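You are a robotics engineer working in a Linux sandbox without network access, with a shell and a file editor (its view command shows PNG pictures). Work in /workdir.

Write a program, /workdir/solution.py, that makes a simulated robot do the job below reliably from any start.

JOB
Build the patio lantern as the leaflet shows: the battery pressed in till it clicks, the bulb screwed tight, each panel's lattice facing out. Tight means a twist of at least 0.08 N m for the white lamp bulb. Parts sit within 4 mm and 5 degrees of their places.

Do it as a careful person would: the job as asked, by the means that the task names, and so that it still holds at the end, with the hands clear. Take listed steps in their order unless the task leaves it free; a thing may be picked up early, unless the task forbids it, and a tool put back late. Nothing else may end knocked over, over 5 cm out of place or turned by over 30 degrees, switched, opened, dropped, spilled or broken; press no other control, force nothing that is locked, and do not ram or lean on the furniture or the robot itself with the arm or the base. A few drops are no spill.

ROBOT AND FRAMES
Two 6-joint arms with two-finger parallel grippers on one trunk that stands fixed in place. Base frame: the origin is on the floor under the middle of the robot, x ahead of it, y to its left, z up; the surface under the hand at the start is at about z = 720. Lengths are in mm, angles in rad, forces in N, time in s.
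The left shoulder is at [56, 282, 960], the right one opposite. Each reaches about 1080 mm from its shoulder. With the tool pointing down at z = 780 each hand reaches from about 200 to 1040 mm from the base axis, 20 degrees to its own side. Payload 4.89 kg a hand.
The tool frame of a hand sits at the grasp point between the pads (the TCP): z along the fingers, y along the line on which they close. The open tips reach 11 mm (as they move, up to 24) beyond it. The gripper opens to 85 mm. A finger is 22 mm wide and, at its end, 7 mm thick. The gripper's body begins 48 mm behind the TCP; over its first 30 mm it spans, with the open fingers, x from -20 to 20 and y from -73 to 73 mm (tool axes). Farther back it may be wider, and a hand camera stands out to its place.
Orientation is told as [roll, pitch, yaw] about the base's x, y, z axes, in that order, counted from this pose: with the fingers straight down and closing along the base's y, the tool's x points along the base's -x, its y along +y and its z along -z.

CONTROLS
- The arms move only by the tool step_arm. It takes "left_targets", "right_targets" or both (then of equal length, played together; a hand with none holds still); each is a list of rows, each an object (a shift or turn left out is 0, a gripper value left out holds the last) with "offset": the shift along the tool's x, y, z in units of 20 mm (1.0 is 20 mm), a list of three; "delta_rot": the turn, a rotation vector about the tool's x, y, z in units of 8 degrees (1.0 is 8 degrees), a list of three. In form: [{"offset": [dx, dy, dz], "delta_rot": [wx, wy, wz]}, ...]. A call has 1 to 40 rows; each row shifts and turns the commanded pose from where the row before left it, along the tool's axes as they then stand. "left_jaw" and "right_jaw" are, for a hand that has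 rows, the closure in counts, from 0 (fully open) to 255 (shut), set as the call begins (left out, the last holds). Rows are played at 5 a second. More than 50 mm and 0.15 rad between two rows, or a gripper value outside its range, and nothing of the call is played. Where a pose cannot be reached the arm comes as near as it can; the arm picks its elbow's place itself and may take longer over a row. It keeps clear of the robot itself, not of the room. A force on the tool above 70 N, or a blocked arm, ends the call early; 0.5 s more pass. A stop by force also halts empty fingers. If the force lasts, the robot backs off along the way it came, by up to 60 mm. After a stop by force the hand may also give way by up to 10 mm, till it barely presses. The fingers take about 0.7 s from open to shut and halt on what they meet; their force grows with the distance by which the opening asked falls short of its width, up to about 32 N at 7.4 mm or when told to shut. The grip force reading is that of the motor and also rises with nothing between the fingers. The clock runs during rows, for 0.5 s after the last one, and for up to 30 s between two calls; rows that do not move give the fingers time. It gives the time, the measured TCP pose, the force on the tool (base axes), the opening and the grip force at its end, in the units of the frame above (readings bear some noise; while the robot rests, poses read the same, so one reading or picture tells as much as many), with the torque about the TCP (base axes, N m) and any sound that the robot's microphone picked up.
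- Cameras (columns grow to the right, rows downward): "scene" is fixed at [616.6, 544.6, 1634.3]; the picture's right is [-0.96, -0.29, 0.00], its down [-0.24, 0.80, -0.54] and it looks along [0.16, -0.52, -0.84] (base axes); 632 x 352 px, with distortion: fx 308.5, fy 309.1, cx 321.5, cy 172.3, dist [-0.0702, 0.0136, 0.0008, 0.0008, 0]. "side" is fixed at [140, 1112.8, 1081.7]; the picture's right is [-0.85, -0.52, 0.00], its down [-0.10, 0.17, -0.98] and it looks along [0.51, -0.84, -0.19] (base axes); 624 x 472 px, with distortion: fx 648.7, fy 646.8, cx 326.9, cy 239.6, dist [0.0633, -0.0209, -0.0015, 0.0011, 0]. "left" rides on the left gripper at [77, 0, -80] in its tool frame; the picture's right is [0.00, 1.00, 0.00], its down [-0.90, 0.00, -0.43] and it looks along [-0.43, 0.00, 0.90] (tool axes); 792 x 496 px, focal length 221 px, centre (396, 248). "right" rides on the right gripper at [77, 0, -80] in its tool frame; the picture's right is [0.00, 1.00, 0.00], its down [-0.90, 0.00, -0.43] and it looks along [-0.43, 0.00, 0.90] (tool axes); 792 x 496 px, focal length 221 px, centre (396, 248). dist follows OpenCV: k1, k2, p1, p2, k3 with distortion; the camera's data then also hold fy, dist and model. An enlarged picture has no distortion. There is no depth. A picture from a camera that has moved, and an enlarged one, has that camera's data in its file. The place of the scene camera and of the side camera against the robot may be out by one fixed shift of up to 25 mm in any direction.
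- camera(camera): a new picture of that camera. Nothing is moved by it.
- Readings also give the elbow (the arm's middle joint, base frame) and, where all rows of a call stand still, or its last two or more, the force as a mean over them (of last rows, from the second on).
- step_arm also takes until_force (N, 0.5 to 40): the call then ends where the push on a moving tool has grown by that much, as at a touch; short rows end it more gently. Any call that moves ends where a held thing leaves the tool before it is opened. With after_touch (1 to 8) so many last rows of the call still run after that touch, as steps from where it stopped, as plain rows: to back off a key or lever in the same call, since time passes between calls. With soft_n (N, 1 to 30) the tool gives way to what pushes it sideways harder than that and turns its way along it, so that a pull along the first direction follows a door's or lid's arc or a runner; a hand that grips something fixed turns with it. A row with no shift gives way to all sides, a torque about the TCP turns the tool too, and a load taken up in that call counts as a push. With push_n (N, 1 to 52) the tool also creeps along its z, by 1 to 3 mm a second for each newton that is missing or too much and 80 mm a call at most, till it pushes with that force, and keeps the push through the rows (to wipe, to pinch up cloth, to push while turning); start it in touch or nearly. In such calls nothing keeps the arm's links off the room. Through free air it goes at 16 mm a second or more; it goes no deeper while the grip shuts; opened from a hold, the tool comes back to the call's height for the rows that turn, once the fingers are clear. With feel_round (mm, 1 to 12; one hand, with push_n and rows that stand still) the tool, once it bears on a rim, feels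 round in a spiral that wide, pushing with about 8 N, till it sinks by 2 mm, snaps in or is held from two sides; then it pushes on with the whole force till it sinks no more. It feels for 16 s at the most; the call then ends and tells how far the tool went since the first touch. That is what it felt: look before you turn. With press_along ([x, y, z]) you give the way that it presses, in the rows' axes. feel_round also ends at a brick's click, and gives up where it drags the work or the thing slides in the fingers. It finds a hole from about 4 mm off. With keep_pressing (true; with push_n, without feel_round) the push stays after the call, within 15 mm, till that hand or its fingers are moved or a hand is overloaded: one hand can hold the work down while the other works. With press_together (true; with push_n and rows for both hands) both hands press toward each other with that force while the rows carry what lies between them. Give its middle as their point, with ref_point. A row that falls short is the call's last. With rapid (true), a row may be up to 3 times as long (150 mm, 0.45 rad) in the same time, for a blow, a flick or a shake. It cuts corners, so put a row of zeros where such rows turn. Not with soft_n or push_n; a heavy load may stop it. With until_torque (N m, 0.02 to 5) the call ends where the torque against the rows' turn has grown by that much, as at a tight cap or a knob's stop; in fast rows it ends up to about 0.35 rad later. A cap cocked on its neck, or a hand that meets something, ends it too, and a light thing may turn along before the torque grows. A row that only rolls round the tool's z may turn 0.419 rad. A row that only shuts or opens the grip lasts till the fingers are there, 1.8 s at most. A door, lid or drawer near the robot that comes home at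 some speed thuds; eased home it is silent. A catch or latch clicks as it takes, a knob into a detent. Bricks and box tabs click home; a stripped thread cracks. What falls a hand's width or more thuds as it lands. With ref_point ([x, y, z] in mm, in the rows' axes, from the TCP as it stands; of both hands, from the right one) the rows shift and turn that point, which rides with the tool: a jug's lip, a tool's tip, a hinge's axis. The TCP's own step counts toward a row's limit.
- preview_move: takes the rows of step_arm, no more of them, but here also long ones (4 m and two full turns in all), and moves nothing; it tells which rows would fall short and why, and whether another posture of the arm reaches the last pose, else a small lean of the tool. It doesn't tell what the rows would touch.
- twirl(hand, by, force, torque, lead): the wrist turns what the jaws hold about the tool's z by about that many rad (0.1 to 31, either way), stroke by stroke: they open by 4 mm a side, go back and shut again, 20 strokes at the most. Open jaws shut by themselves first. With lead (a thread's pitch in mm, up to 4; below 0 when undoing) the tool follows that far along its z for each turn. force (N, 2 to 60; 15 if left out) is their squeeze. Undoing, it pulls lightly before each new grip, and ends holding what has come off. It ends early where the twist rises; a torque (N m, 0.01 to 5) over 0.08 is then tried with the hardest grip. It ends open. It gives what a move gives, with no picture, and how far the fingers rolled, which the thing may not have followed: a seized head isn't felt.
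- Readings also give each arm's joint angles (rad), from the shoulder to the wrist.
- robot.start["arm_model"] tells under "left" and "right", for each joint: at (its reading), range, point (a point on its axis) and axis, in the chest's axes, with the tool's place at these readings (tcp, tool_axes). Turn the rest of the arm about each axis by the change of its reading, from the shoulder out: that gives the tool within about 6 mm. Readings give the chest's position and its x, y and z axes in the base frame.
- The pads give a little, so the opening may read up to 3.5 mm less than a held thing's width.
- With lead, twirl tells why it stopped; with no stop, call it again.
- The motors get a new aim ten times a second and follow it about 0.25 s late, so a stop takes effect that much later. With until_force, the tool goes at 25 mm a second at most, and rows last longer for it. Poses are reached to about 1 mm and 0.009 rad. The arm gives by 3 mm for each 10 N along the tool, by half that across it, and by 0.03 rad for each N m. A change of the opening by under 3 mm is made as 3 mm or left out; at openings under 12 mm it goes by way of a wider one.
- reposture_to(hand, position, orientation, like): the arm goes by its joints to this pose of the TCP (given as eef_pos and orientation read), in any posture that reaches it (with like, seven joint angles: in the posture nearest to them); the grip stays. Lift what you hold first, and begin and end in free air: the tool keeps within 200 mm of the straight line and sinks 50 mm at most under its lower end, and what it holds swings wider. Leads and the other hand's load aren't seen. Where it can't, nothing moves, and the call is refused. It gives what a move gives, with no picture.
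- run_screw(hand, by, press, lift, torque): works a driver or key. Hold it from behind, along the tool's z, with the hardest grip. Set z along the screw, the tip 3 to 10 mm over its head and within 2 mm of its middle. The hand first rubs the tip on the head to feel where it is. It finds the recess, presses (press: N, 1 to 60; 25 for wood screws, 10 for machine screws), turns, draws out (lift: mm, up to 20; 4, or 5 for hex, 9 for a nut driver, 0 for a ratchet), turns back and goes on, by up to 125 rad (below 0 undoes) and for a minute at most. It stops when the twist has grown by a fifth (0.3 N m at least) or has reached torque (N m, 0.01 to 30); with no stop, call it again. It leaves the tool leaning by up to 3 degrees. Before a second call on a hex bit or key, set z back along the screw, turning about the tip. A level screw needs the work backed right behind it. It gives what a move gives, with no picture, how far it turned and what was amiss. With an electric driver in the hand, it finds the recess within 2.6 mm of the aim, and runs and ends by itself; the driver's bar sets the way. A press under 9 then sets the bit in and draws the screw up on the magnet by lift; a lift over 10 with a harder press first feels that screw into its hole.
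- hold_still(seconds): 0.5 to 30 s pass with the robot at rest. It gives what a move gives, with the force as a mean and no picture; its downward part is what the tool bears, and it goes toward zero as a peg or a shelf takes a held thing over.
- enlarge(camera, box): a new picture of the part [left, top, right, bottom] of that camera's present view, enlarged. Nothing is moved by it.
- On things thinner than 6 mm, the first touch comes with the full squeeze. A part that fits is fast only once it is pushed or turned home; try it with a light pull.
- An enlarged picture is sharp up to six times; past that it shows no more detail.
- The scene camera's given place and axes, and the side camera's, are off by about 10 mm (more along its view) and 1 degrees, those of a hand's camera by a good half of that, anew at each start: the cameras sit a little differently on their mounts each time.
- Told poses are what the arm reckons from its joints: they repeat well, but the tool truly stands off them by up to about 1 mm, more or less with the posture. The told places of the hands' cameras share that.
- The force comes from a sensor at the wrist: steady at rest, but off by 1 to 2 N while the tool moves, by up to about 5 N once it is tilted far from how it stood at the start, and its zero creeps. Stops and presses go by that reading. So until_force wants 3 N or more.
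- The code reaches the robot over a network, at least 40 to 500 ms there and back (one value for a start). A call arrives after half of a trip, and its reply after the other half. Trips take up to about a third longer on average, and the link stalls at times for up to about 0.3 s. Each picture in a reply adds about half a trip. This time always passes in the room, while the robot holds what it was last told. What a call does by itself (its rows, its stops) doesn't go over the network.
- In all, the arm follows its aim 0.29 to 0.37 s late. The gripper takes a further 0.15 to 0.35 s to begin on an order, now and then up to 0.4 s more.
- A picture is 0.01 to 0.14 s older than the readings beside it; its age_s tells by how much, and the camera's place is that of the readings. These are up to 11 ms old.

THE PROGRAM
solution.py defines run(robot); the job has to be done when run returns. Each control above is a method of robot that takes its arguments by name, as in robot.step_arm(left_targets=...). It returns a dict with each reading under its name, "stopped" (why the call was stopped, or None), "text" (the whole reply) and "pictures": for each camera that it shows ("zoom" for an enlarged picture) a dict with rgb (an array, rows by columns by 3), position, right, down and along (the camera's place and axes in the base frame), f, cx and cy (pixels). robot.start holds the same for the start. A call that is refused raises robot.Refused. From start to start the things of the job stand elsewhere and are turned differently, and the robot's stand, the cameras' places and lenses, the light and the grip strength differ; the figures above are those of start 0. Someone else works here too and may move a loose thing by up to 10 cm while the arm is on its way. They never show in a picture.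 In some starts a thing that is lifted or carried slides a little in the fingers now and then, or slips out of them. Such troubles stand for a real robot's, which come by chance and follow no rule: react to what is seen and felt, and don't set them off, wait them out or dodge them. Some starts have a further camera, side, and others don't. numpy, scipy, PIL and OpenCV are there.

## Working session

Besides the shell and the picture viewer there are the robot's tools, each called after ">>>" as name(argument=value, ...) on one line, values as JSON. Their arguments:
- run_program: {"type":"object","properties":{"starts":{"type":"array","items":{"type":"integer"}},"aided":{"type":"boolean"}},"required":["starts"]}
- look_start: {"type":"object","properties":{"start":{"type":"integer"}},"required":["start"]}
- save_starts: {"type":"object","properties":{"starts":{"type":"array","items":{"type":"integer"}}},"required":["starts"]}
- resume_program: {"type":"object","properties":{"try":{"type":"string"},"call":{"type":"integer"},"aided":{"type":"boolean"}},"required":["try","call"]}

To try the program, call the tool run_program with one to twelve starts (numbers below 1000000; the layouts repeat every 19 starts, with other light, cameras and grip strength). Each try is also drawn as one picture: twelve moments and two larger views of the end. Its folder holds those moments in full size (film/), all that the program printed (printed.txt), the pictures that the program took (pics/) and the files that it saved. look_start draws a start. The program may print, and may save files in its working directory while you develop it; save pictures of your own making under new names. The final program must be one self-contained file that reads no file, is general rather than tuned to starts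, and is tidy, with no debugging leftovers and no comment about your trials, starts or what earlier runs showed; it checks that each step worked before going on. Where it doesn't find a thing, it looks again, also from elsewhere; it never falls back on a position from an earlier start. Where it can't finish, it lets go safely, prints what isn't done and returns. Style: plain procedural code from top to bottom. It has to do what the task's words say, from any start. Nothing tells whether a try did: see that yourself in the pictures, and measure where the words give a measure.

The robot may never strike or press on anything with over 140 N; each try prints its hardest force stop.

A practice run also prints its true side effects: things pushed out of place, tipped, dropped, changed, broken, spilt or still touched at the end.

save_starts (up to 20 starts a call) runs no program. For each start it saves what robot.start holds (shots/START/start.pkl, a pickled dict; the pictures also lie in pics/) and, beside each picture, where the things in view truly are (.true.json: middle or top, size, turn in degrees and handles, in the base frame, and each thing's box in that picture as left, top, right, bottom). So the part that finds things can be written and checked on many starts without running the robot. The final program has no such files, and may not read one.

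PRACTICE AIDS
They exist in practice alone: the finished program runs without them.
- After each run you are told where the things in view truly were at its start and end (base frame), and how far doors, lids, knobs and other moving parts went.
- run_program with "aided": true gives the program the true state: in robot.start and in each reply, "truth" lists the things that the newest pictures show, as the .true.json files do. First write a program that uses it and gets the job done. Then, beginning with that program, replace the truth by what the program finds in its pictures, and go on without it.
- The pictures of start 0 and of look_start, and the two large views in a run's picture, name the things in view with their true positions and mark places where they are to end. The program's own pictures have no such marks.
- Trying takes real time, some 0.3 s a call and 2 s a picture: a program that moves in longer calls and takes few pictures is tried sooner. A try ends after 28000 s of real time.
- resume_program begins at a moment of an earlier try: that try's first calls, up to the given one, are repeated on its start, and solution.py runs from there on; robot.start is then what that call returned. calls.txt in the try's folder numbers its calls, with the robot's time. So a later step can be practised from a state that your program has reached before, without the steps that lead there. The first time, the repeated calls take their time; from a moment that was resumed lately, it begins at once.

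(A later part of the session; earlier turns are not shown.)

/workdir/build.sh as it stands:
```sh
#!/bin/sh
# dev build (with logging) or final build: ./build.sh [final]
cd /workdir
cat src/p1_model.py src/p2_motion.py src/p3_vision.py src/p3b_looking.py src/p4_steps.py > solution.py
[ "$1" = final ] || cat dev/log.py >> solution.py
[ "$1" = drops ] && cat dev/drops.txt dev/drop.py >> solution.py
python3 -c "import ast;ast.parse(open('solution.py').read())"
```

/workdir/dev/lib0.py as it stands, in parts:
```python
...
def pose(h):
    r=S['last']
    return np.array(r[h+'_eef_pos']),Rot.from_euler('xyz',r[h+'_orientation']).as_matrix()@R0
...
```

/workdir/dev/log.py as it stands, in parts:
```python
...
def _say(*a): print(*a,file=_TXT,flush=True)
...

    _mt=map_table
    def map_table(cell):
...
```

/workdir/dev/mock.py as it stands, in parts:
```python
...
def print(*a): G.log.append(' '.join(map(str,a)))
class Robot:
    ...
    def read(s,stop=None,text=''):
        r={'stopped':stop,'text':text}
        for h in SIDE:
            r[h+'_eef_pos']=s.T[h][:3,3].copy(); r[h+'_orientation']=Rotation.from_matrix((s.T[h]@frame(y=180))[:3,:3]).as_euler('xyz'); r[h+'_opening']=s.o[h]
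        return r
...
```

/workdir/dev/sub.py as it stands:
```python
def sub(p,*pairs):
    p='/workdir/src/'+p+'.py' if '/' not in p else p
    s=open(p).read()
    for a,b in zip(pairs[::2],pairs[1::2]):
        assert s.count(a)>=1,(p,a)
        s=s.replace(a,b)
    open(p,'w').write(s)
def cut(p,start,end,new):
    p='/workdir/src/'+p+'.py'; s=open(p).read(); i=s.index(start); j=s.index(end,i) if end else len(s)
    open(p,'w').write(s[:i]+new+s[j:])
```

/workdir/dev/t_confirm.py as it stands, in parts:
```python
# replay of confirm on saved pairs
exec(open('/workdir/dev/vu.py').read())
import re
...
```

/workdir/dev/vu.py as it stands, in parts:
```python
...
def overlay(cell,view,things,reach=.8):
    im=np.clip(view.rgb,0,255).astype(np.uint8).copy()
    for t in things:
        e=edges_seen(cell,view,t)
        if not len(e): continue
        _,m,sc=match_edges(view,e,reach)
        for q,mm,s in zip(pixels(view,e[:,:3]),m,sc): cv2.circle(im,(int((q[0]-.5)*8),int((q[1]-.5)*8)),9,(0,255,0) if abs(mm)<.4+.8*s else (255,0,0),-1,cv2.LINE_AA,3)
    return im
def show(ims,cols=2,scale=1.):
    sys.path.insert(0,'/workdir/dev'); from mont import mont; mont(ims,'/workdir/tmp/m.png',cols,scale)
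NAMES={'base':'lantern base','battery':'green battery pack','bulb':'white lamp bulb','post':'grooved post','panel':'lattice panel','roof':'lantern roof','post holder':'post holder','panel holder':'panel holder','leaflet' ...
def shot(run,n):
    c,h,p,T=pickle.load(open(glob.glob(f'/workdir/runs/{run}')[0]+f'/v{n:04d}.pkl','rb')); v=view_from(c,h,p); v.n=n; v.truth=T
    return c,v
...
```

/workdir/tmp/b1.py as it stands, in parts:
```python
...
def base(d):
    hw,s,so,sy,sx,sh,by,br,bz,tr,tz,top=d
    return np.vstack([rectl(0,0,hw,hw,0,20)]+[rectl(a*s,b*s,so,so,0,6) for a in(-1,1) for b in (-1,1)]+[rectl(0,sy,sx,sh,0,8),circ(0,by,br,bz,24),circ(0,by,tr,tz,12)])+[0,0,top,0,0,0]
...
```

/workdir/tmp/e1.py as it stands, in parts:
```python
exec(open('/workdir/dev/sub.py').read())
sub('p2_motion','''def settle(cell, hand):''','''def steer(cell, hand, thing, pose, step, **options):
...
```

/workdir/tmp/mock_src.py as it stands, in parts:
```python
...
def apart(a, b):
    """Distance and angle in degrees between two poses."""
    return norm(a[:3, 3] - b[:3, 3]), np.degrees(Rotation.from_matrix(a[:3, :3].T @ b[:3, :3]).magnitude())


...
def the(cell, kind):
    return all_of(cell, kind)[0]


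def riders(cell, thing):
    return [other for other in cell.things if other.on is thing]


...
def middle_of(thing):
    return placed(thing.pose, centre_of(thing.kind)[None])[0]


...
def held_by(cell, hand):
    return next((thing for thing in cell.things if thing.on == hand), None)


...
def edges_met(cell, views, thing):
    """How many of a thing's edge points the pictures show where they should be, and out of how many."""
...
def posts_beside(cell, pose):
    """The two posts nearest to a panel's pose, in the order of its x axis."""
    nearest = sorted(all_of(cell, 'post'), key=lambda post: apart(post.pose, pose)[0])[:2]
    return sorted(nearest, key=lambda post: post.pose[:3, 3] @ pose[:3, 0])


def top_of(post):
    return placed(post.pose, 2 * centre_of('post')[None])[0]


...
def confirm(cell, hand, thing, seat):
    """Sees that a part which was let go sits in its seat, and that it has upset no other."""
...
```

```bash
cd /workdir && cat > tmp/t1.py <<'EOF'
exec(open('/workdir/dev/vu.py').read())
c,v=shot('020_start7',482); _,w=shot('020_start7',483); base=the(c,'base')
for x in c.things: x.alarms=0
t=min([x for x in c.things if x.kind=='panel' and x.on is None],key=lambda x:apart(x.pose,base.pose)[0])
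q=[v,w]; close_up=lambda *a:q.pop(0)
_pa=parts_amiss
ims=[]
def parts_amiss(c,vs):
    for r in riders(c,base): print(r.kind,middle_of(r),[edges_met(c,[x],r) for x in vs])
    ims.extend(overlay(c,x,[base]) for x in vs)
    return _pa(c,vs)
try: confirm(c,v.hand,t,inv(base.pose)@t.pose)
except Setback as e: print(e)
print(w.truth['grooved post'])
show(ims,2)
EOF
python3 tmp/t1.py
```

```text
battery [757.12  77.37 751.84] [(np.int64(4), 19), (0, 0)]
bulb [758.18  33.39 792.85] [(np.int64(12), 52), (0, 0)]
post [814.49 104.76 811.83] [(np.int64(33), 42), (np.int64(3), 8)]
post [698.52 101.98 811.85] [(np.int64(59), 62), (np.int64(54), 59)]
post [817.27 -11.21 811.84] [(np.int64(32), 58), (np.int64(24), 50)]
post [701.3  -13.99 811.86] [(np.int64(21), 56), (np.int64(33), 75)]
panel [759.29 -12.6  819.35] [(np.int64(15), 35), (np.int64(19), 30)]
panel [699.92  44.   819.35] [(np.int64(20), 41), (np.int64(14), 40)]
panel [815.88  46.78 819.33] [(np.int64(6), 12), (0, 0)]
panel [756.51 103.37 819.34] [(np.int64(37), 38), (np.int64(24), 24)]
a post is out of its place
[{'name': 'grooved post', 'centre': [697.0, 104.0, 850.0], 'size': [20.0, 20.0, 156.0], 'yaw': -89.0, 'tilt': 0, 'foot_top_z': [772.0, 928.0]}, {'name': 'grooved post', 'centre': [697.0, 102.0, 834.0], 'size': [20.0, 20.0, 156.0], 'yaw': -89.0, 'tilt': 1, 'foot_top_z': [756.0, 913.0]}, {'name': 'grooved post', 'centre': [700.0, -17.0, 814.0], 'size': [20.0, 20.0, 156.0], 'yaw': -179.0, 'tilt': 3, 'foot_top_z': [736.0, 893.0]}, {'name': 'grooved post', 'centre': [702.0, -25.0, 828.0], 'size': [20.0, 20.0, 156.0], 'yaw': 170.0, 'tilt': 2, 'foot_top_z': [750.0, 907.0]}, {'name': 'grooved post', 'centre': [697.0, 102.0, 812.0], 'size': [20.0, 20.0, 156.0], 'yaw': -88.0, 'tilt': 0, 'foot_top_z': [734.0, 890.0]}, {'name':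 'grooved post', 'centre': [696.0, -130.0, 730.0], 'size': [20.0, 20.0, 156.0], 'yaw': 142.0, 'tilt': 90, 'foot_top_z': [720.0, 740.0]}, {'name': 'grooved post', 'centre': [813.0, 105.0, 812.0], 'size': [20.0, 20.0, 156.0], 'yaw': -179.0, 'tilt': 0, 'foot_top_z': [734.0, 890.0]}, {'name': 'grooved post', 'centre': [823.0, -21.0, 819.0], 'size': [20.0, 20.0, 156.0], 'yaw': 2.0, 'tilt': 9, 'foot_top_z': [740.0, 898.0]}]
```

View /workdir/tmp/m.png

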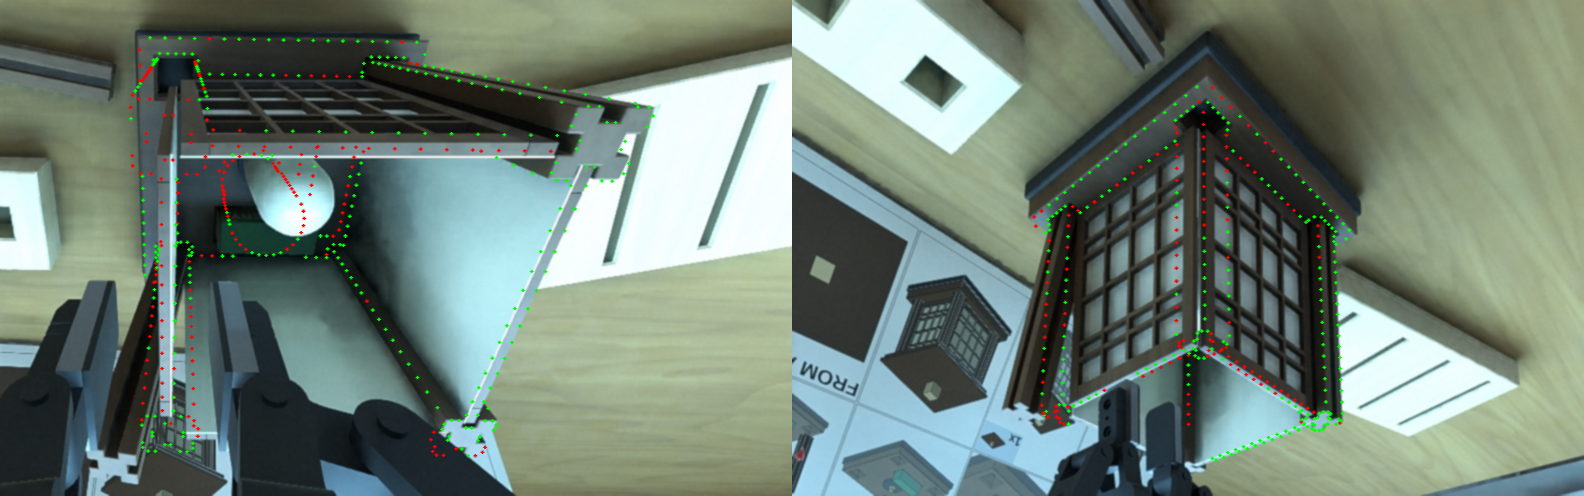

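```bash
cd /workdir && python3 - <<'EOF'
exec(open('/workdir/dev/sub.py').read())
sub('/workdir/dev/log.py','''    _mt=map_table''','''    _bp=between_posts
    def between_posts(cell,pose):
        r=_bp(cell,pose); a,b=[top_of(p) for p in posts_beside(cell,pose)]; th=held_by(cell,cell.hand)
        _say('      grooves span',f'{norm(a-b):.1f}','aim',(inv(pose)@r)[:3,3],'off',(inv(r)@th.pose)[:3,3]); return r
    _pa=parts_amiss
    def parts_amiss(cell,views):
        r=_pa(cell,views); th=held_by(cell,cell.hand)
        if th and th.kind=='panel':
            a,b=[top_of(p) for p in posts_beside(cell,th.pose)]; _say('      span',f'{norm(a-b):.1f}','z',f'{th.pose[2,3]:.0f}','amiss',[p.kind for p in r])
        return r
    _mt=map_table''')
EOF
./build.sh && du -sh runs; df -h /workdir | tail -1
```

```text
13G	runs
/dev/vda        252G   14G   68G  18% /
```

>>> run_program(starts=[24,25,26,27,28,29,30,31,32,33,34,35], aided=true)

```text
start 24: the program ran to its end; ended at 1078 s after 494 calls; force stops 0; side effects: none; picture: runs/021_start24/film.png
truly, at the start (base frame, mm): lantern base middle [679.0, -66.0, 743.0], turned -81.0 degrees; grooved post middle [893.0, -254.0, 808.0], turned -79.0 degrees; grooved post middle [905.0, -314.0, 808.0], turned -79.0 degrees; grooved post middle [917.0, -375.0, 808.0], turned -79.0 degrees; grooved post middle [929.0, -436.0, 808.0], turned -79.0 degrees; lattice panel middle [695.0, 296.0, 797.0], turned 23.0 degrees; lattice panel middle [719.0, 240.0, 797.0], turned 23.0 degrees; lattice panel middle [742.0, 185.0, 797.0], turned 23.0 degrees; lattice panel middle [765.0, 130.0, 797.0], turned 23.0 degrees; lantern roof middle [712.0, -454.0, 748.0], turned 81.0 degrees; green battery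 pack middle [935.0, 193.0, 731.0], turned 35.0 degrees; white lamp bulb middle [890.0, -135.0, 738.0], turned -132.0 degrees; panel holder middle [729.0, 216.0, 734.0], turned 23.0 degrees; post holder middle [911.0, -345.0, 737.0], turned 11.0 degrees
truly, at the end (base frame, mm): lantern base middle [679.0, -67.0, 743.0], turned -82.0 degrees; grooved post middle [613.0, -17.0, 812.0], turned -82.0 degrees; grooved post middle [629.0, -133.0, 812.0], turned 8.0 degrees; grooved post middle [728.0, -1.0, 812.0], turned 9.0 degrees; grooved post middle [744.0, -116.0, 812.0], turned 8.0 degrees; lattice panel middle [736.0, -58.0, 819.0], turned 98.0 degrees; lattice panel middle [687.0, -125.0, 819.0], turned 8.0 degrees; lattice panel middle [670.0, -10.0, 819.0], turned -172.0 degrees; lattice panel middle [621.0, -76.0, 819.0], turned -82.0 degrees; lantern roof middle [679.0, -67.0, 907.0], turned 98.0 degrees; green battery pack middle [647.0, -71.0, 752.0], turned -82.0 degrees; white lamp bulb middle [691.0, -65.0, 793.0], turned 163.0 degrees
solution.py:743: RuntimeWarning: divide by zero encountered in divide
  x, y = x / z, y / z
solution.py:747: RuntimeWarning: invalid value encountered in subtract
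  along = (found[..., 0] * (dx * dx - dy * dy) + found[..., 1] * 2 * dx * dy) / (dx * dx + dy * dy + 1e-6)
solution.py:747: RuntimeWarning: invalid value encountered in multiply
  along = (found[..., 0] * (dx * dx - dy * dy) + found[..., 1] * 2 * dx * dy) / (dx * dx + dy * dy + 1e-6)
The lantern is built.

start 25: the program ran to its end; ended at 1117 s after 515 calls; force stops 0; side effects: none; picture: runs/021_start25/film.png
truly, at the start (base frame, mm): lantern base middle [735.0, 74.0, 743.0], turned -171.0 degrees; grooved post middle [840.0, -83.0, 808.0], turned -67.0 degrees; grooved post middle [864.0, -140.0, 808.0], turned -67.0 degrees; grooved post middle [889.0, -197.0, 808.0], turned -67.0 degrees; grooved post middle [913.0, -254.0, 808.0], turned -67.0 degrees; lattice panel middle [815.0, 436.0, 797.0], turned 10.0 degrees; lattice panel middle [825.0, 377.0, 797.0], turned 10.0 degrees; lattice panel middle [836.0, 318.0, 797.0], turned 10.0 degrees; lattice panel middle [847.0, 259.0, 797.0], turned 10.0 degrees; lantern roof middle [679.0, -215.0, 748.0], turned -94.0 degrees; green battery pack middle [636.0, 481.0, 731.0], turned 43.0 degrees; white lamp bulb middle [585.0, 248.0, 738.0], turned 14.0 degrees; panel holder middle [830.0, 352.0, 734.0], turned 10.0 degrees
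truly, at the end (base frame, mm): lantern base middle [735.0, 74.0, 743.0], turned -172.0 degrees; grooved post middle [669.0, 123.0, 812.0], turned -82.0 degrees; grooved post middle [686.0, 8.0, 812.0], turned 8.0 degrees; grooved post middle [785.0, 140.0, 812.0], turned 8.0 degrees; grooved post middle [801.0, 25.0, 812.0], turned 8.0 degrees; lattice panel middle [793.0, 82.0, 819.0], turned 98.0 degrees; lattice panel middle [744.0, 16.0, 819.0], turned 8.0 degrees; lattice panel middle [728.0, 132.0, 819.0], turned -172.0 degrees; lattice panel middle [677.0, 66.0, 819.0], turned -82.0 degrees; lantern roof middle [735.0, 74.0, 907.0], turned -82.0 degrees; green battery pack middle [731.0, 106.0, 752.0], turned 8.0 degrees; white lamp bulb middle [737.0, 62.0, 793.0], turned 19.0 degrees
The lantern is built.

start 26: the program ran to its end; ended at 1130 s after 472 calls; force stops 0; side effects: none; picture: runs/021_start26/film.png
truly, at the start (base frame, mm): lantern base middle [799.0, 32.0, 743.0], turned 75.0 degrees; grooved post middle [793.0, -128.0, 808.0], turned -89.0 degrees; grooved post middle [795.0, -190.0, 808.0], turned -89.0 degrees; grooved post middle [796.0, -252.0, 808.0], turned -89.0 degrees; grooved post middle [798.0, -314.0, 808.0], turned -89.0 degrees; lattice panel middle [727.0, 389.0, 797.0], turned 15.0 degrees; lattice panel middle [743.0, 331.0, 797.0], turned 15.0 degrees; lattice panel middle [758.0, 273.0, 797.0], turned 15.0 degrees; lattice panel middle [774.0, 215.0, 797.0], turned 15.0 degrees; lantern roof middle [636.0, -300.0, 748.0], turned -103.0 degrees; green battery pack middle [579.0, 300.0, 731.0], turned -33.0 degrees; white lamp bulb middle [582.0, 420.0, 738.0], turned 61.0 degrees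; post holder middle [796.0, -221.0, 737.0], turned 1.0 degrees; panel holder middle [749.0, 306.0, 734.0], turned 15.0 degrees
truly, at the end (base frame, mm): lantern base middle [675.0, 37.0, 743.0], turned 91.0 degrees; grooved post middle [616.0, 94.0, 812.0], turned -88.0 degrees; grooved post middle [619.0, -22.0, 812.0], turned -179.0 degrees; grooved post middle [732.0, 97.0, 812.0], turned -179.0 degrees; grooved post middle [735.0, -20.0, 812.0], turned 1.0 degrees; lattice panel middle [733.0, 38.0, 819.0], turned 91.0 degrees; lattice panel middle [677.0, -21.0, 819.0], turned 1.0 degrees; lattice panel middle [674.0, 95.0, 819.0], turned -178.0 degrees; lattice panel middle [618.0, 36.0, 819.0], turned -88.0 degrees; lantern roof middle [628.0, -200.0, 748.0], turned -90.0 degrees; green battery pack middle [707.0, 38.0, 752.0], turned -89.0 degrees; white lamp bulb middle [663.0, 37.0, 793.0], turned 36.0 degrees
Not fitted: post, roof.

start 27: the program ran to its end; ended at 1171 s after 552 calls; force stops 0; side effects: none; picture: runs/021_start27/film.png
truly, at the start (base frame, mm): lantern base middle [832.0, -62.0, 743.0], turned 81.0 degrees; grooved post middle [815.0, -276.0, 808.0], turned -69.0 degrees; grooved post middle [837.0, -334.0, 808.0], turned -69.0 degrees; grooved post middle [859.0, -392.0, 808.0], turned -69.0 degrees; grooved post middle [881.0, -450.0, 808.0], turned -69.0 degrees; lattice panel middle [805.0, 303.0, 797.0], turned -7.0 degrees; lattice panel middle [797.0, 244.0, 797.0], turned -7.0 degrees; lattice panel middle [789.0, 184.0, 797.0], turned -7.0 degrees; lattice panel middle [781.0, 125.0, 797.0], turned -7.0 degrees; lantern roof middle [638.0, -329.0, 748.0], turned -103.0 degrees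; green battery pack middle [611.0, 243.0, 731.0], turned 144.0 degrees; white lamp bulb middle [633.0, 133.0, 738.0], turned 54.0 degrees; post holder middle [848.0, -363.0, 737.0], turned 21.0 degrees; panel holder middle [794.0, 218.0, 734.0], turned -7.0 degrees
truly, at the end (base frame, mm): lantern base middle [746.0, -47.0, 743.0], turned 88.0 degrees; grooved post middle [686.0, -103.0, 812.0], turned -94.0 degrees; grooved post middle [690.0, 13.0, 812.0], turned -2.0 degrees; grooved post middle [801.0, -107.0, 812.0], turned -2.0 degrees; grooved post middle [806.0, 9.0, 812.0], turned -2.0 degrees; lattice panel middle [804.0, -49.0, 819.0], turned 88.0 degrees; lattice panel middle [747.0, 12.0, 819.0], turned 178.0 degrees; lattice panel middle [743.0, -105.0, 819.0], turned -2.0 degrees; lattice panel middle [688.0, -44.0, 819.0], turned -92.0 degrees; lantern roof middle [746.0, -47.0, 907.0], turned -92.0 degrees; green battery pack middle [778.0, -48.0, 752.0], turned -92.0 degrees; white lamp bulb middle [734.0, -46.0, 793.0], turned 61.0 degrees
The lantern is built.

start 28: the program ran to its end; ended at 1373 s after 618 calls; force stops 0; side effects: none; picture: runs/021_start28/film.png
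truly, at the start (base frame, mm): lantern base middle [918.0, -27.0, 743.0], turned 161.0 degrees; grooved post middle [874.0, -212.0, 808.0], turned -69.0 degrees; grooved post middle [897.0, -270.0, 808.0], turned -69.0 degrees; grooved post middle [919.0, -328.0, 808.0], turned -69.0 degrees; grooved post middle [941.0, -386.0, 808.0], turned -69.0 degrees; lattice panel middle [864.0, 385.0, 797.0], turned 8.0 degrees; lattice panel middle [872.0, 326.0, 797.0], turned 8.0 degrees; lattice panel middle [880.0, 266.0, 797.0], turned 8.0 degrees; lattice panel middle [888.0, 207.0, 797.0], turned 8.0 degrees; lantern roof middle [687.0, -89.0, 748.0], turned 113.0 degrees; green battery pack middle [660.0, 106.0, 731.0], turned -19.0 degrees; white lamp bulb middle [672.0, 332.0, 738.0], turned 118.0 degrees; panel holder middle [876.0, 300.0, 734.0], turned 8.0 degrees
truly, at the end (base frame, mm): lantern base middle [754.0, 48.0, 743.0], turned 136.0 degrees; grooved post middle [672.0, 46.0, 812.0], turned -44.0 degrees; grooved post middle [753.0, 130.0, 812.0], turned 46.0 degrees; grooved post middle [756.0, -34.0, 812.0], turned 46.0 degrees; grooved post middle [837.0, 49.0, 812.0], turned 47.0 degrees; lattice panel middle [796.0, 7.0, 819.0], turned 45.0 degrees; lattice panel middle [795.0, 89.0, 819.0], turned 136.0 degrees; lattice panel middle [714.0, 6.0, 819.0], turned -43.0 degrees; lattice panel middle [712.0, 87.0, 819.0], turned -134.0 degrees; lantern roof middle [754.0, 47.0, 907.0], turned 136.0 degrees; green battery pack middle [777.0, 71.0, 752.0], turned -44.0 degrees; white lamp bulb middle [746.0, 39.0, 793.0], turned 101.0 degrees
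The lantern is built.

start 29: the program ran to its end; ended at 1288 s after 541 calls; force stops 0; side effects: none; picture: runs/021_start29/film.png
truly, at the start (base frame, mm): lantern base middle [844.0, -37.0, 743.0], turned 56.0 degrees; grooved post middle [859.0, -238.0, 808.0], turned -67.0 degrees; grooved post middle [883.0, -295.0, 808.0], turned -67.0 degrees; grooved post middle [908.0, -352.0, 808.0], turned -67.0 degrees; grooved post middle [932.0, -409.0, 808.0], turned -67.0 degrees; lattice panel middle [832.0, 313.0, 797.0], turned -6.0 degrees; lattice panel middle [826.0, 254.0, 797.0], turned -6.0 degrees; lattice panel middle [820.0, 194.0, 797.0], turned -6.0 degrees; lattice panel middle [814.0, 134.0, 797.0], turned -6.0 degrees; lantern roof middle [695.0, -288.0, 748.0], turned -84.0 degrees; green battery pack middle [629.0, 82.0, 731.0], turned 124.0 degrees; white lamp bulb middle [630.0, -27.0, 738.0], turned -99.0 degrees; panel holder middle [823.0, 228.0, 734.0], turned -6.0 degrees; post holder middle [896.0, -323.0, 737.0], turned 23.0 degrees
truly, at the end (base frame, mm): lantern base middle [695.0, -37.0, 743.0], turned 41.0 degrees; grooved post middle [613.0, -31.0, 812.0], turned -49.0 degrees; grooved post middle [689.0, -119.0, 812.0], turned 39.0 degrees; grooved post middle [701.0, 45.0, 812.0], turned 41.0 degrees; grooved post middle [777.0, -44.0, 812.0], turned 41.0 degrees; lattice panel middle [739.0, 1.0, 819.0], turned 130.0 degrees; lattice panel middle [733.0, -82.0, 819.0], turned 40.0 degrees; lattice panel middle [657.0, 6.0, 820.0], turned -139.0 degrees; lattice panel middle [651.0, -74.0, 819.0], turned -49.0 degrees; lantern roof middle [695.0, -37.0, 907.0], turned -50.0 degrees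; green battery pack middle [716.0, -62.0, 752.0], turned -139.0 degrees; white lamp bulb middle [687.0, -28.0, 793.0], turned 32.0 degrees
solution.py:743: RuntimeWarning: divide by zero encountered in divide
  x, y = x / z, y / z
solution.py:747: RuntimeWarning: invalid value encountered in subtract
  along = (found[..., 0] * (dx * dx - dy * dy) + found[..., 1] * 2 * dx * dy) / (dx * dx + dy * dy + 1e-6)
solution.py:747: RuntimeWarning: invalid value encountered in multiply
  along = (found[..., 0] * (dx * dx - dy * dy) + found[..., 1] * 2 * dx * dy) / (dx * dx + dy * dy + 1e-6)
The lantern is built.

start 30: the program ran to its end; ended at 1166 s after 508 calls; force stops 0; side effects: none; picture: runs/021_start30/film.png
truly, at the start (base frame, mm): lantern base middle [745.0, 39.0, 743.0], turned 169.0 degrees; grooved post middle [719.0, -167.0, 808.0], turned -73.0 degrees; grooved post middle [738.0, -226.0, 808.0], turned -73.0 degrees; grooved post middle [756.0, -285.0, 808.0], turned -73.0 degrees; grooved post middle [775.0, -344.0, 808.0], turned -73.0 degrees; lattice panel middle [729.0, 375.0, 797.0], turned -14.0 degrees; lattice panel middle [714.0, 317.0, 797.0], turned -14.0 degrees; lattice panel middle [700.0, 259.0, 797.0], turned -14.0 degrees; lattice panel middle [686.0, 201.0, 797.0], turned -14.0 degrees; lantern roof middle [569.0, -266.0, 748.0], turned 87.0 degrees; green battery pack middle [548.0, 427.0, 731.0], turned 4.0 degrees; white lamp bulb middle [456.0, 314.0, 738.0], turned 44.0 degrees; post holder middle [747.0, -255.0, 737.0], turned 17.0 degrees; panel holder middle [708.0, 292.0, 734.0], turned -14.0 degrees
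truly, at the end (base frame, mm): lantern base middle [717.0, 27.0, 743.0], turned 167.0 degrees; grooved post middle [647.0, -17.0, 812.0], turned -103.0 degrees; grooved post middle [673.0, 96.0, 812.0], turned -13.0 degrees; grooved post middle [761.0, -43.0, 812.0], turned -12.0 degrees; grooved post middle [787.0, 70.0, 812.0], turned -12.0 degrees; lattice panel middle [774.0, 13.0, 819.0], turned 77.0 degrees; lattice panel middle [729.0, 83.0, 819.0], turned 167.0 degrees; lattice panel middle [703.0, -30.0, 819.0], turned -13.0 degrees; lattice panel middle [660.0, 40.0, 819.0], turned -103.0 degrees; lantern roof middle [717.0, 26.0, 907.0], turned 77.0 degrees; green battery pack middle [724.0, 58.0, 752.0], turned -12.0 degrees; white lamp bulb middle [714.0, 15.0, 793.0], turned 48.0 degrees
The lantern is built.

start 31: the program ran to its end; ended at 1115 s after 484 calls; force stops 0; side effects: none; picture: runs/021_start31/film.png
truly, at the start (base frame, mm): lantern base middle [750.0, -47.0, 743.0], turned -83.0 degrees; grooved post middle [829.0, -249.0, 808.0], turned -112.0 degrees; grooved post middle [805.0, -307.0, 808.0], turned -112.0 degrees; grooved post middle [782.0, -364.0, 808.0], turned -112.0 degrees; grooved post middle [759.0, -422.0, 808.0], turned -112.0 degrees; lattice panel middle [761.0, 295.0, 797.0], turned 11.0 degrees; lattice panel middle [772.0, 236.0, 797.0], turned 11.0 degrees; lattice panel middle [783.0, 177.0, 797.0], turned 11.0 degrees; lattice panel middle [794.0, 118.0, 797.0], turned 11.0 degrees; lantern roof middle [602.0, -253.0, 748.0], turned 99.0 degrees; green battery pack middle [609.0, 115.0, 731.0], turned -67.0 degrees; white lamp bulb middle [565.0, 285.0, 738.0], turned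 -143.0 degrees; post holder middle [794.0, -335.0, 737.0], turned -22.0 degrees
truly, at the end (base frame, mm): lantern base middle [749.0, -47.0, 743.0], turned -84.0 degrees; grooved post middle [685.0, 4.0, 812.0], turned -84.0 degrees; grooved post middle [697.0, -111.0, 812.0], turned -174.0 degrees; grooved post middle [801.0, 17.0, 812.0], turned -174.0 degrees; grooved post middle [812.0, -99.0, 812.0], turned -174.0 degrees; lattice panel middle [806.0, -42.0, 819.0], turned 95.0 degrees; lattice panel middle [754.0, -105.0, 819.0], turned 6.0 degrees; lattice panel middle [743.0, 10.0, 819.0], turned -174.0 degrees; lattice panel middle [691.0, -53.0, 819.0], turned -84.0 degrees; lantern roof middle [749.0, -48.0, 907.0], turned 96.0 degrees; green battery pack middle [717.0, -51.0, 752.0], turned 96.0 degrees; white lamp bulb middle [761.0, -46.0, 793.0], turned 73.0 degrees
The lantern is built.

start 32: the program ran to its end; ended at 1249 s after 576 calls; force stops 0; side effects: none; picture: runs/021_start32/film.png
truly, at the start (base frame, mm): lantern base middle [829.0, -26.0, 743.0], turned -118.0 degrees; grooved post middle [975.0, -198.0, 808.0], turned -117.0 degrees; grooved post middle [947.0, -254.0, 808.0], turned -117.0 degrees; grooved post middle [918.0, -309.0, 808.0], turned -117.0 degrees; grooved post middle [890.0, -364.0, 808.0], turned -117.0 degrees; lattice panel middle [890.0, 353.0, 797.0], turned -12.0 degrees; lattice panel middle [877.0, 295.0, 797.0], turned -12.0 degrees; lattice panel middle [865.0, 236.0, 797.0], turned -12.0 degrees; lattice panel middle [852.0, 177.0, 797.0], turned -12.0 degrees; lantern roof middle [726.0, -271.0, 748.0], turned -97.0 degrees; green battery pack middle [669.0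, 293.0, 731.0], turned 101.0 degrees; white lamp bulb middle [643.0, 117.0, 738.0], turned -135.0 degrees; post holder middle [933.0, -281.0, 737.0], turned -27.0 degrees
truly, at the end (base frame, mm): lantern base middle [741.0, 16.0, 743.0], turned -129.0 degrees; grooved post middle [660.0, 8.0, 812.0], turned -39.0 degrees; grooved post middle [732.0, 98.0, 812.0], turned -128.0 degrees; grooved post middle [750.0, -65.0, 812.0], turned -129.0 degrees; grooved post middle [823.0, 25.0, 812.0], turned -129.0 degrees; lattice panel middle [786.0, -19.0, 819.0], turned 51.0 degrees; lattice panel middle [777.0, 61.0, 819.0], turned 141.0 degrees; lattice panel middle [705.0, -28.0, 819.0], turned -39.0 degrees; lattice panel middle [696.0, 53.0, 819.0], turned -129.0 degrees; lantern roof middle [741.0, 16.0, 907.0], turned -39.0 degrees; green battery pack middle [716.0, 37.0, 752.0], turned -128.0 degrees; white lamp bulb middle [750.0, 9.0, 793.0], turned 83.0 degrees
The lantern is built.

start 33: the program ran to its end; ended at 1286 s after 651 calls; force stops 0; side effects: none; picture: runs/021_start33/film.png
truly, at the start (base frame, mm): lantern base middle [696.0, 22.0, 743.0], turned -13.0 degrees; grooved post middle [800.0, -166.0, 808.0], turned -110.0 degrees; grooved post middle [778.0, -224.0, 808.0], turned -110.0 degrees; grooved post middle [757.0, -282.0, 808.0], turned -110.0 degrees; grooved post middle [735.0, -340.0, 808.0], turned -110.0 degrees; lattice panel middle [768.0, 385.0, 797.0], turned -20.0 degrees; lattice panel middle [748.0, 329.0, 797.0], turned -20.0 degrees; lattice panel middle [728.0, 272.0, 797.0], turned -20.0 degrees; lattice panel middle [708.0, 216.0, 797.0], turned -20.0 degrees; lantern roof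 middle [559.0, -254.0, 748.0], turned 125.0 degrees; green battery pack middle [540.0, 300.0, 731.0], turned 87.0 degrees; white lamp bulb middle [529.0, 416.0, 738.0], turned -81.0 degrees; panel holder middle [739.0, 304.0, 734.0], turned -20.0 degrees; post holder middle [767.0, -253.0, 737.0], turned -20.0 degrees; leaflet middle [979.0, 13.0, 853.0], turned -89.0 degrees
truly, at the end (base frame, mm): lantern base middle [695.0, 22.0, 743.0], turned -14.0 degrees; grooved post middle [625.0, -21.0, 812.0], turned -104.0 degrees; grooved post middle [652.0, 92.0, 812.0], turned 166.0 degrees; grooved post middle [738.0, -48.0, 812.0], turned 168.0 degrees; grooved post middle [766.0, 65.0, 812.0], turned 166.0 degrees; lattice panel middle [752.0, 8.0, 819.0], turned 76.0 degrees; lattice panel middle [709.0, 79.0, 819.0], turned 166.0 degrees; lattice panel middle [681.0, -34.0, 819.0], turned -14.0 degrees; lattice panel middle [638.0, 36.0, 819.0], turned -104.0 degrees; lantern roof middle [695.0, 22.0, 907.0], turned 77.0 degrees; green battery pack middle [688.0, -9.0, 752.0], turned 166.0 degrees; white lamp bulb middle [698.0, 33.0, 793.0], turned 11.0 degrees
The lantern is built.

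start 34: the program ran to its end; ended at 1163 s after 508 calls; force stops 0; side effects: none; picture: runs/021_start34/film.png
truly, at the start (base frame, mm): lantern base middle [772.0, -74.0, 743.0], turned -172.0 degrees; grooved post middle [850.0, -278.0, 808.0], turned -88.0 degrees; grooved post middle [853.0, -339.0, 808.0], turned -88.0 degrees; grooved post middle [855.0, -401.0, 808.0], turned -88.0 degrees; grooved post middle [858.0, -463.0, 808.0], turned -88.0 degrees; lattice panel middle [893.0, 249.0, 797.0], turned -30.0 degrees; lattice panel middle [863.0, 197.0, 797.0], turned -30.0 degrees; lattice panel middle [833.0, 145.0, 797.0], turned -30.0 degrees; lattice panel middle [804.0, 93.0, 797.0], turned -30.0 degrees; lantern roof middle [632.0, -320.0, 748.0], turned 177.0 degrees; green battery pack middle [576.0, 217.0, 731.0], turned 93.0 degrees; white lamp bulb middle [637.0, -106.0, 738.0], turned -10.0 degrees; panel holder middle [850.0, 175.0, 734.0], turned -30.0 degrees
truly, at the end (base frame, mm): lantern base middle [700.0, -74.0, 743.0], turned -177.0 degrees; grooved post middle [639.0, -19.0, 812.0], turned -87.0 degrees; grooved post middle [645.0, -135.0, 812.0], turned 3.0 degrees; grooved post middle [756.0, -13.0, 812.0], turned 3.0 degrees; grooved post middle [761.0, -129.0, 812.0], turned 3.0 degrees; lattice panel middle [759.0, -71.0, 819.0], turned 92.0 degrees; lattice panel middle [703.0, -132.0, 819.0], turned 3.0 degrees; lattice panel middle [697.0, -15.0, 819.0], turned -177.0 degrees; lattice panel middle [642.0, -77.0, 819.0], turned -87.0 degrees; lantern roof middle [701.0, -75.0, 907.0], turned -177.0 degrees; green battery pack middle [699.0, -42.0, 752.0], turned -177.0 degrees; white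 lamp bulb middle [701.0, -86.0, 793.0], turned 43.0 degrees
solution.py:743: RuntimeWarning: divide by zero encountered in divide
  x, y = x / z, y / z
solution.py:747: RuntimeWarning: invalid value encountered in subtract
  along = (found[..., 0] * (dx * dx - dy * dy) + found[..., 1] * 2 * dx * dy) / (dx * dx + dy * dy + 1e-6)
solution.py:747: RuntimeWarning: invalid value encountered in multiply
  along = (found[..., 0] * (dx * dx - dy * dy) + found[..., 1] * 2 * dx * dy) / (dx * dx + dy * dy + 1e-6)
The lantern is built.

start 35: the program ran to its end; ended at 1207 s after 534 calls; force stops 0; side effects: none; picture: runs/021_start35/film.png
truly, at the start (base frame, mm): lantern base middle [804.0, -84.0, 743.0], turned -87.0 degrees; grooved post middle [971.0, -249.0, 808.0], turned -109.0 degrees; grooved post middle [950.0, -308.0, 808.0], turned -109.0 degrees; grooved post middle [930.0, -366.0, 808.0], turned -109.0 degrees; grooved post middle [910.0, -425.0, 808.0], turned -109.0 degrees; lattice panel middle [823.0, 275.0, 797.0], turned 19.0 degrees; lattice panel middle [843.0, 219.0, 797.0], turned 19.0 degrees; lattice panel middle [863.0, 162.0, 797.0], turned 19.0 degrees; lattice panel middle [883.0, 105.0, 797.0], turned 19.0 degrees; lantern roof middle [739.0, -356.0, 748.0], turned 93.0 degrees; green battery pack middle [701.0, 144.0, 731.0], turned 107.0 degrees; white lamp bulb middle [602.0, 16.0, 738.0], turned 154.0 degrees; post holder middle [940.0, -337.0, 737.0], turned -19.0 degrees; panel holder middle [851.0, 194.0, 734.0], turned 19.0 degrees
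truly, at the end (base frame, mm): lantern base middle [711.0, -45.0, 743.0], turned -83.0 degrees; grooved post middle [646.0, 5.0, 812.0], turned -83.0 degrees; grooved post middle [660.0, -110.0, 812.0], turned -173.0 degrees; grooved post middle [761.0, 19.0, 812.0], turned -173.0 degrees; grooved post middle [776.0, -96.0, 812.0], turned -173.0 degrees; lattice panel middle [769.0, -38.0, 819.0], turned 97.0 degrees; lattice panel middle [718.0, -104.0, 819.0], turned 7.0 degrees; lattice panel middle [703.0, 12.0, 819.0], turned -173.0 degrees; lattice panel middle [652.0, -52.0, 819.0], turned -83.0 degrees; lantern roof middle [711.0, -46.0, 907.0], turned 97.0 degrees; green battery pack middle [679.0, -49.0, 752.0], turned 96.0 degrees; white lamp bulb middle [723.0, -44.0, 793.0], turned 27.0 degrees
The lantern is built.
```

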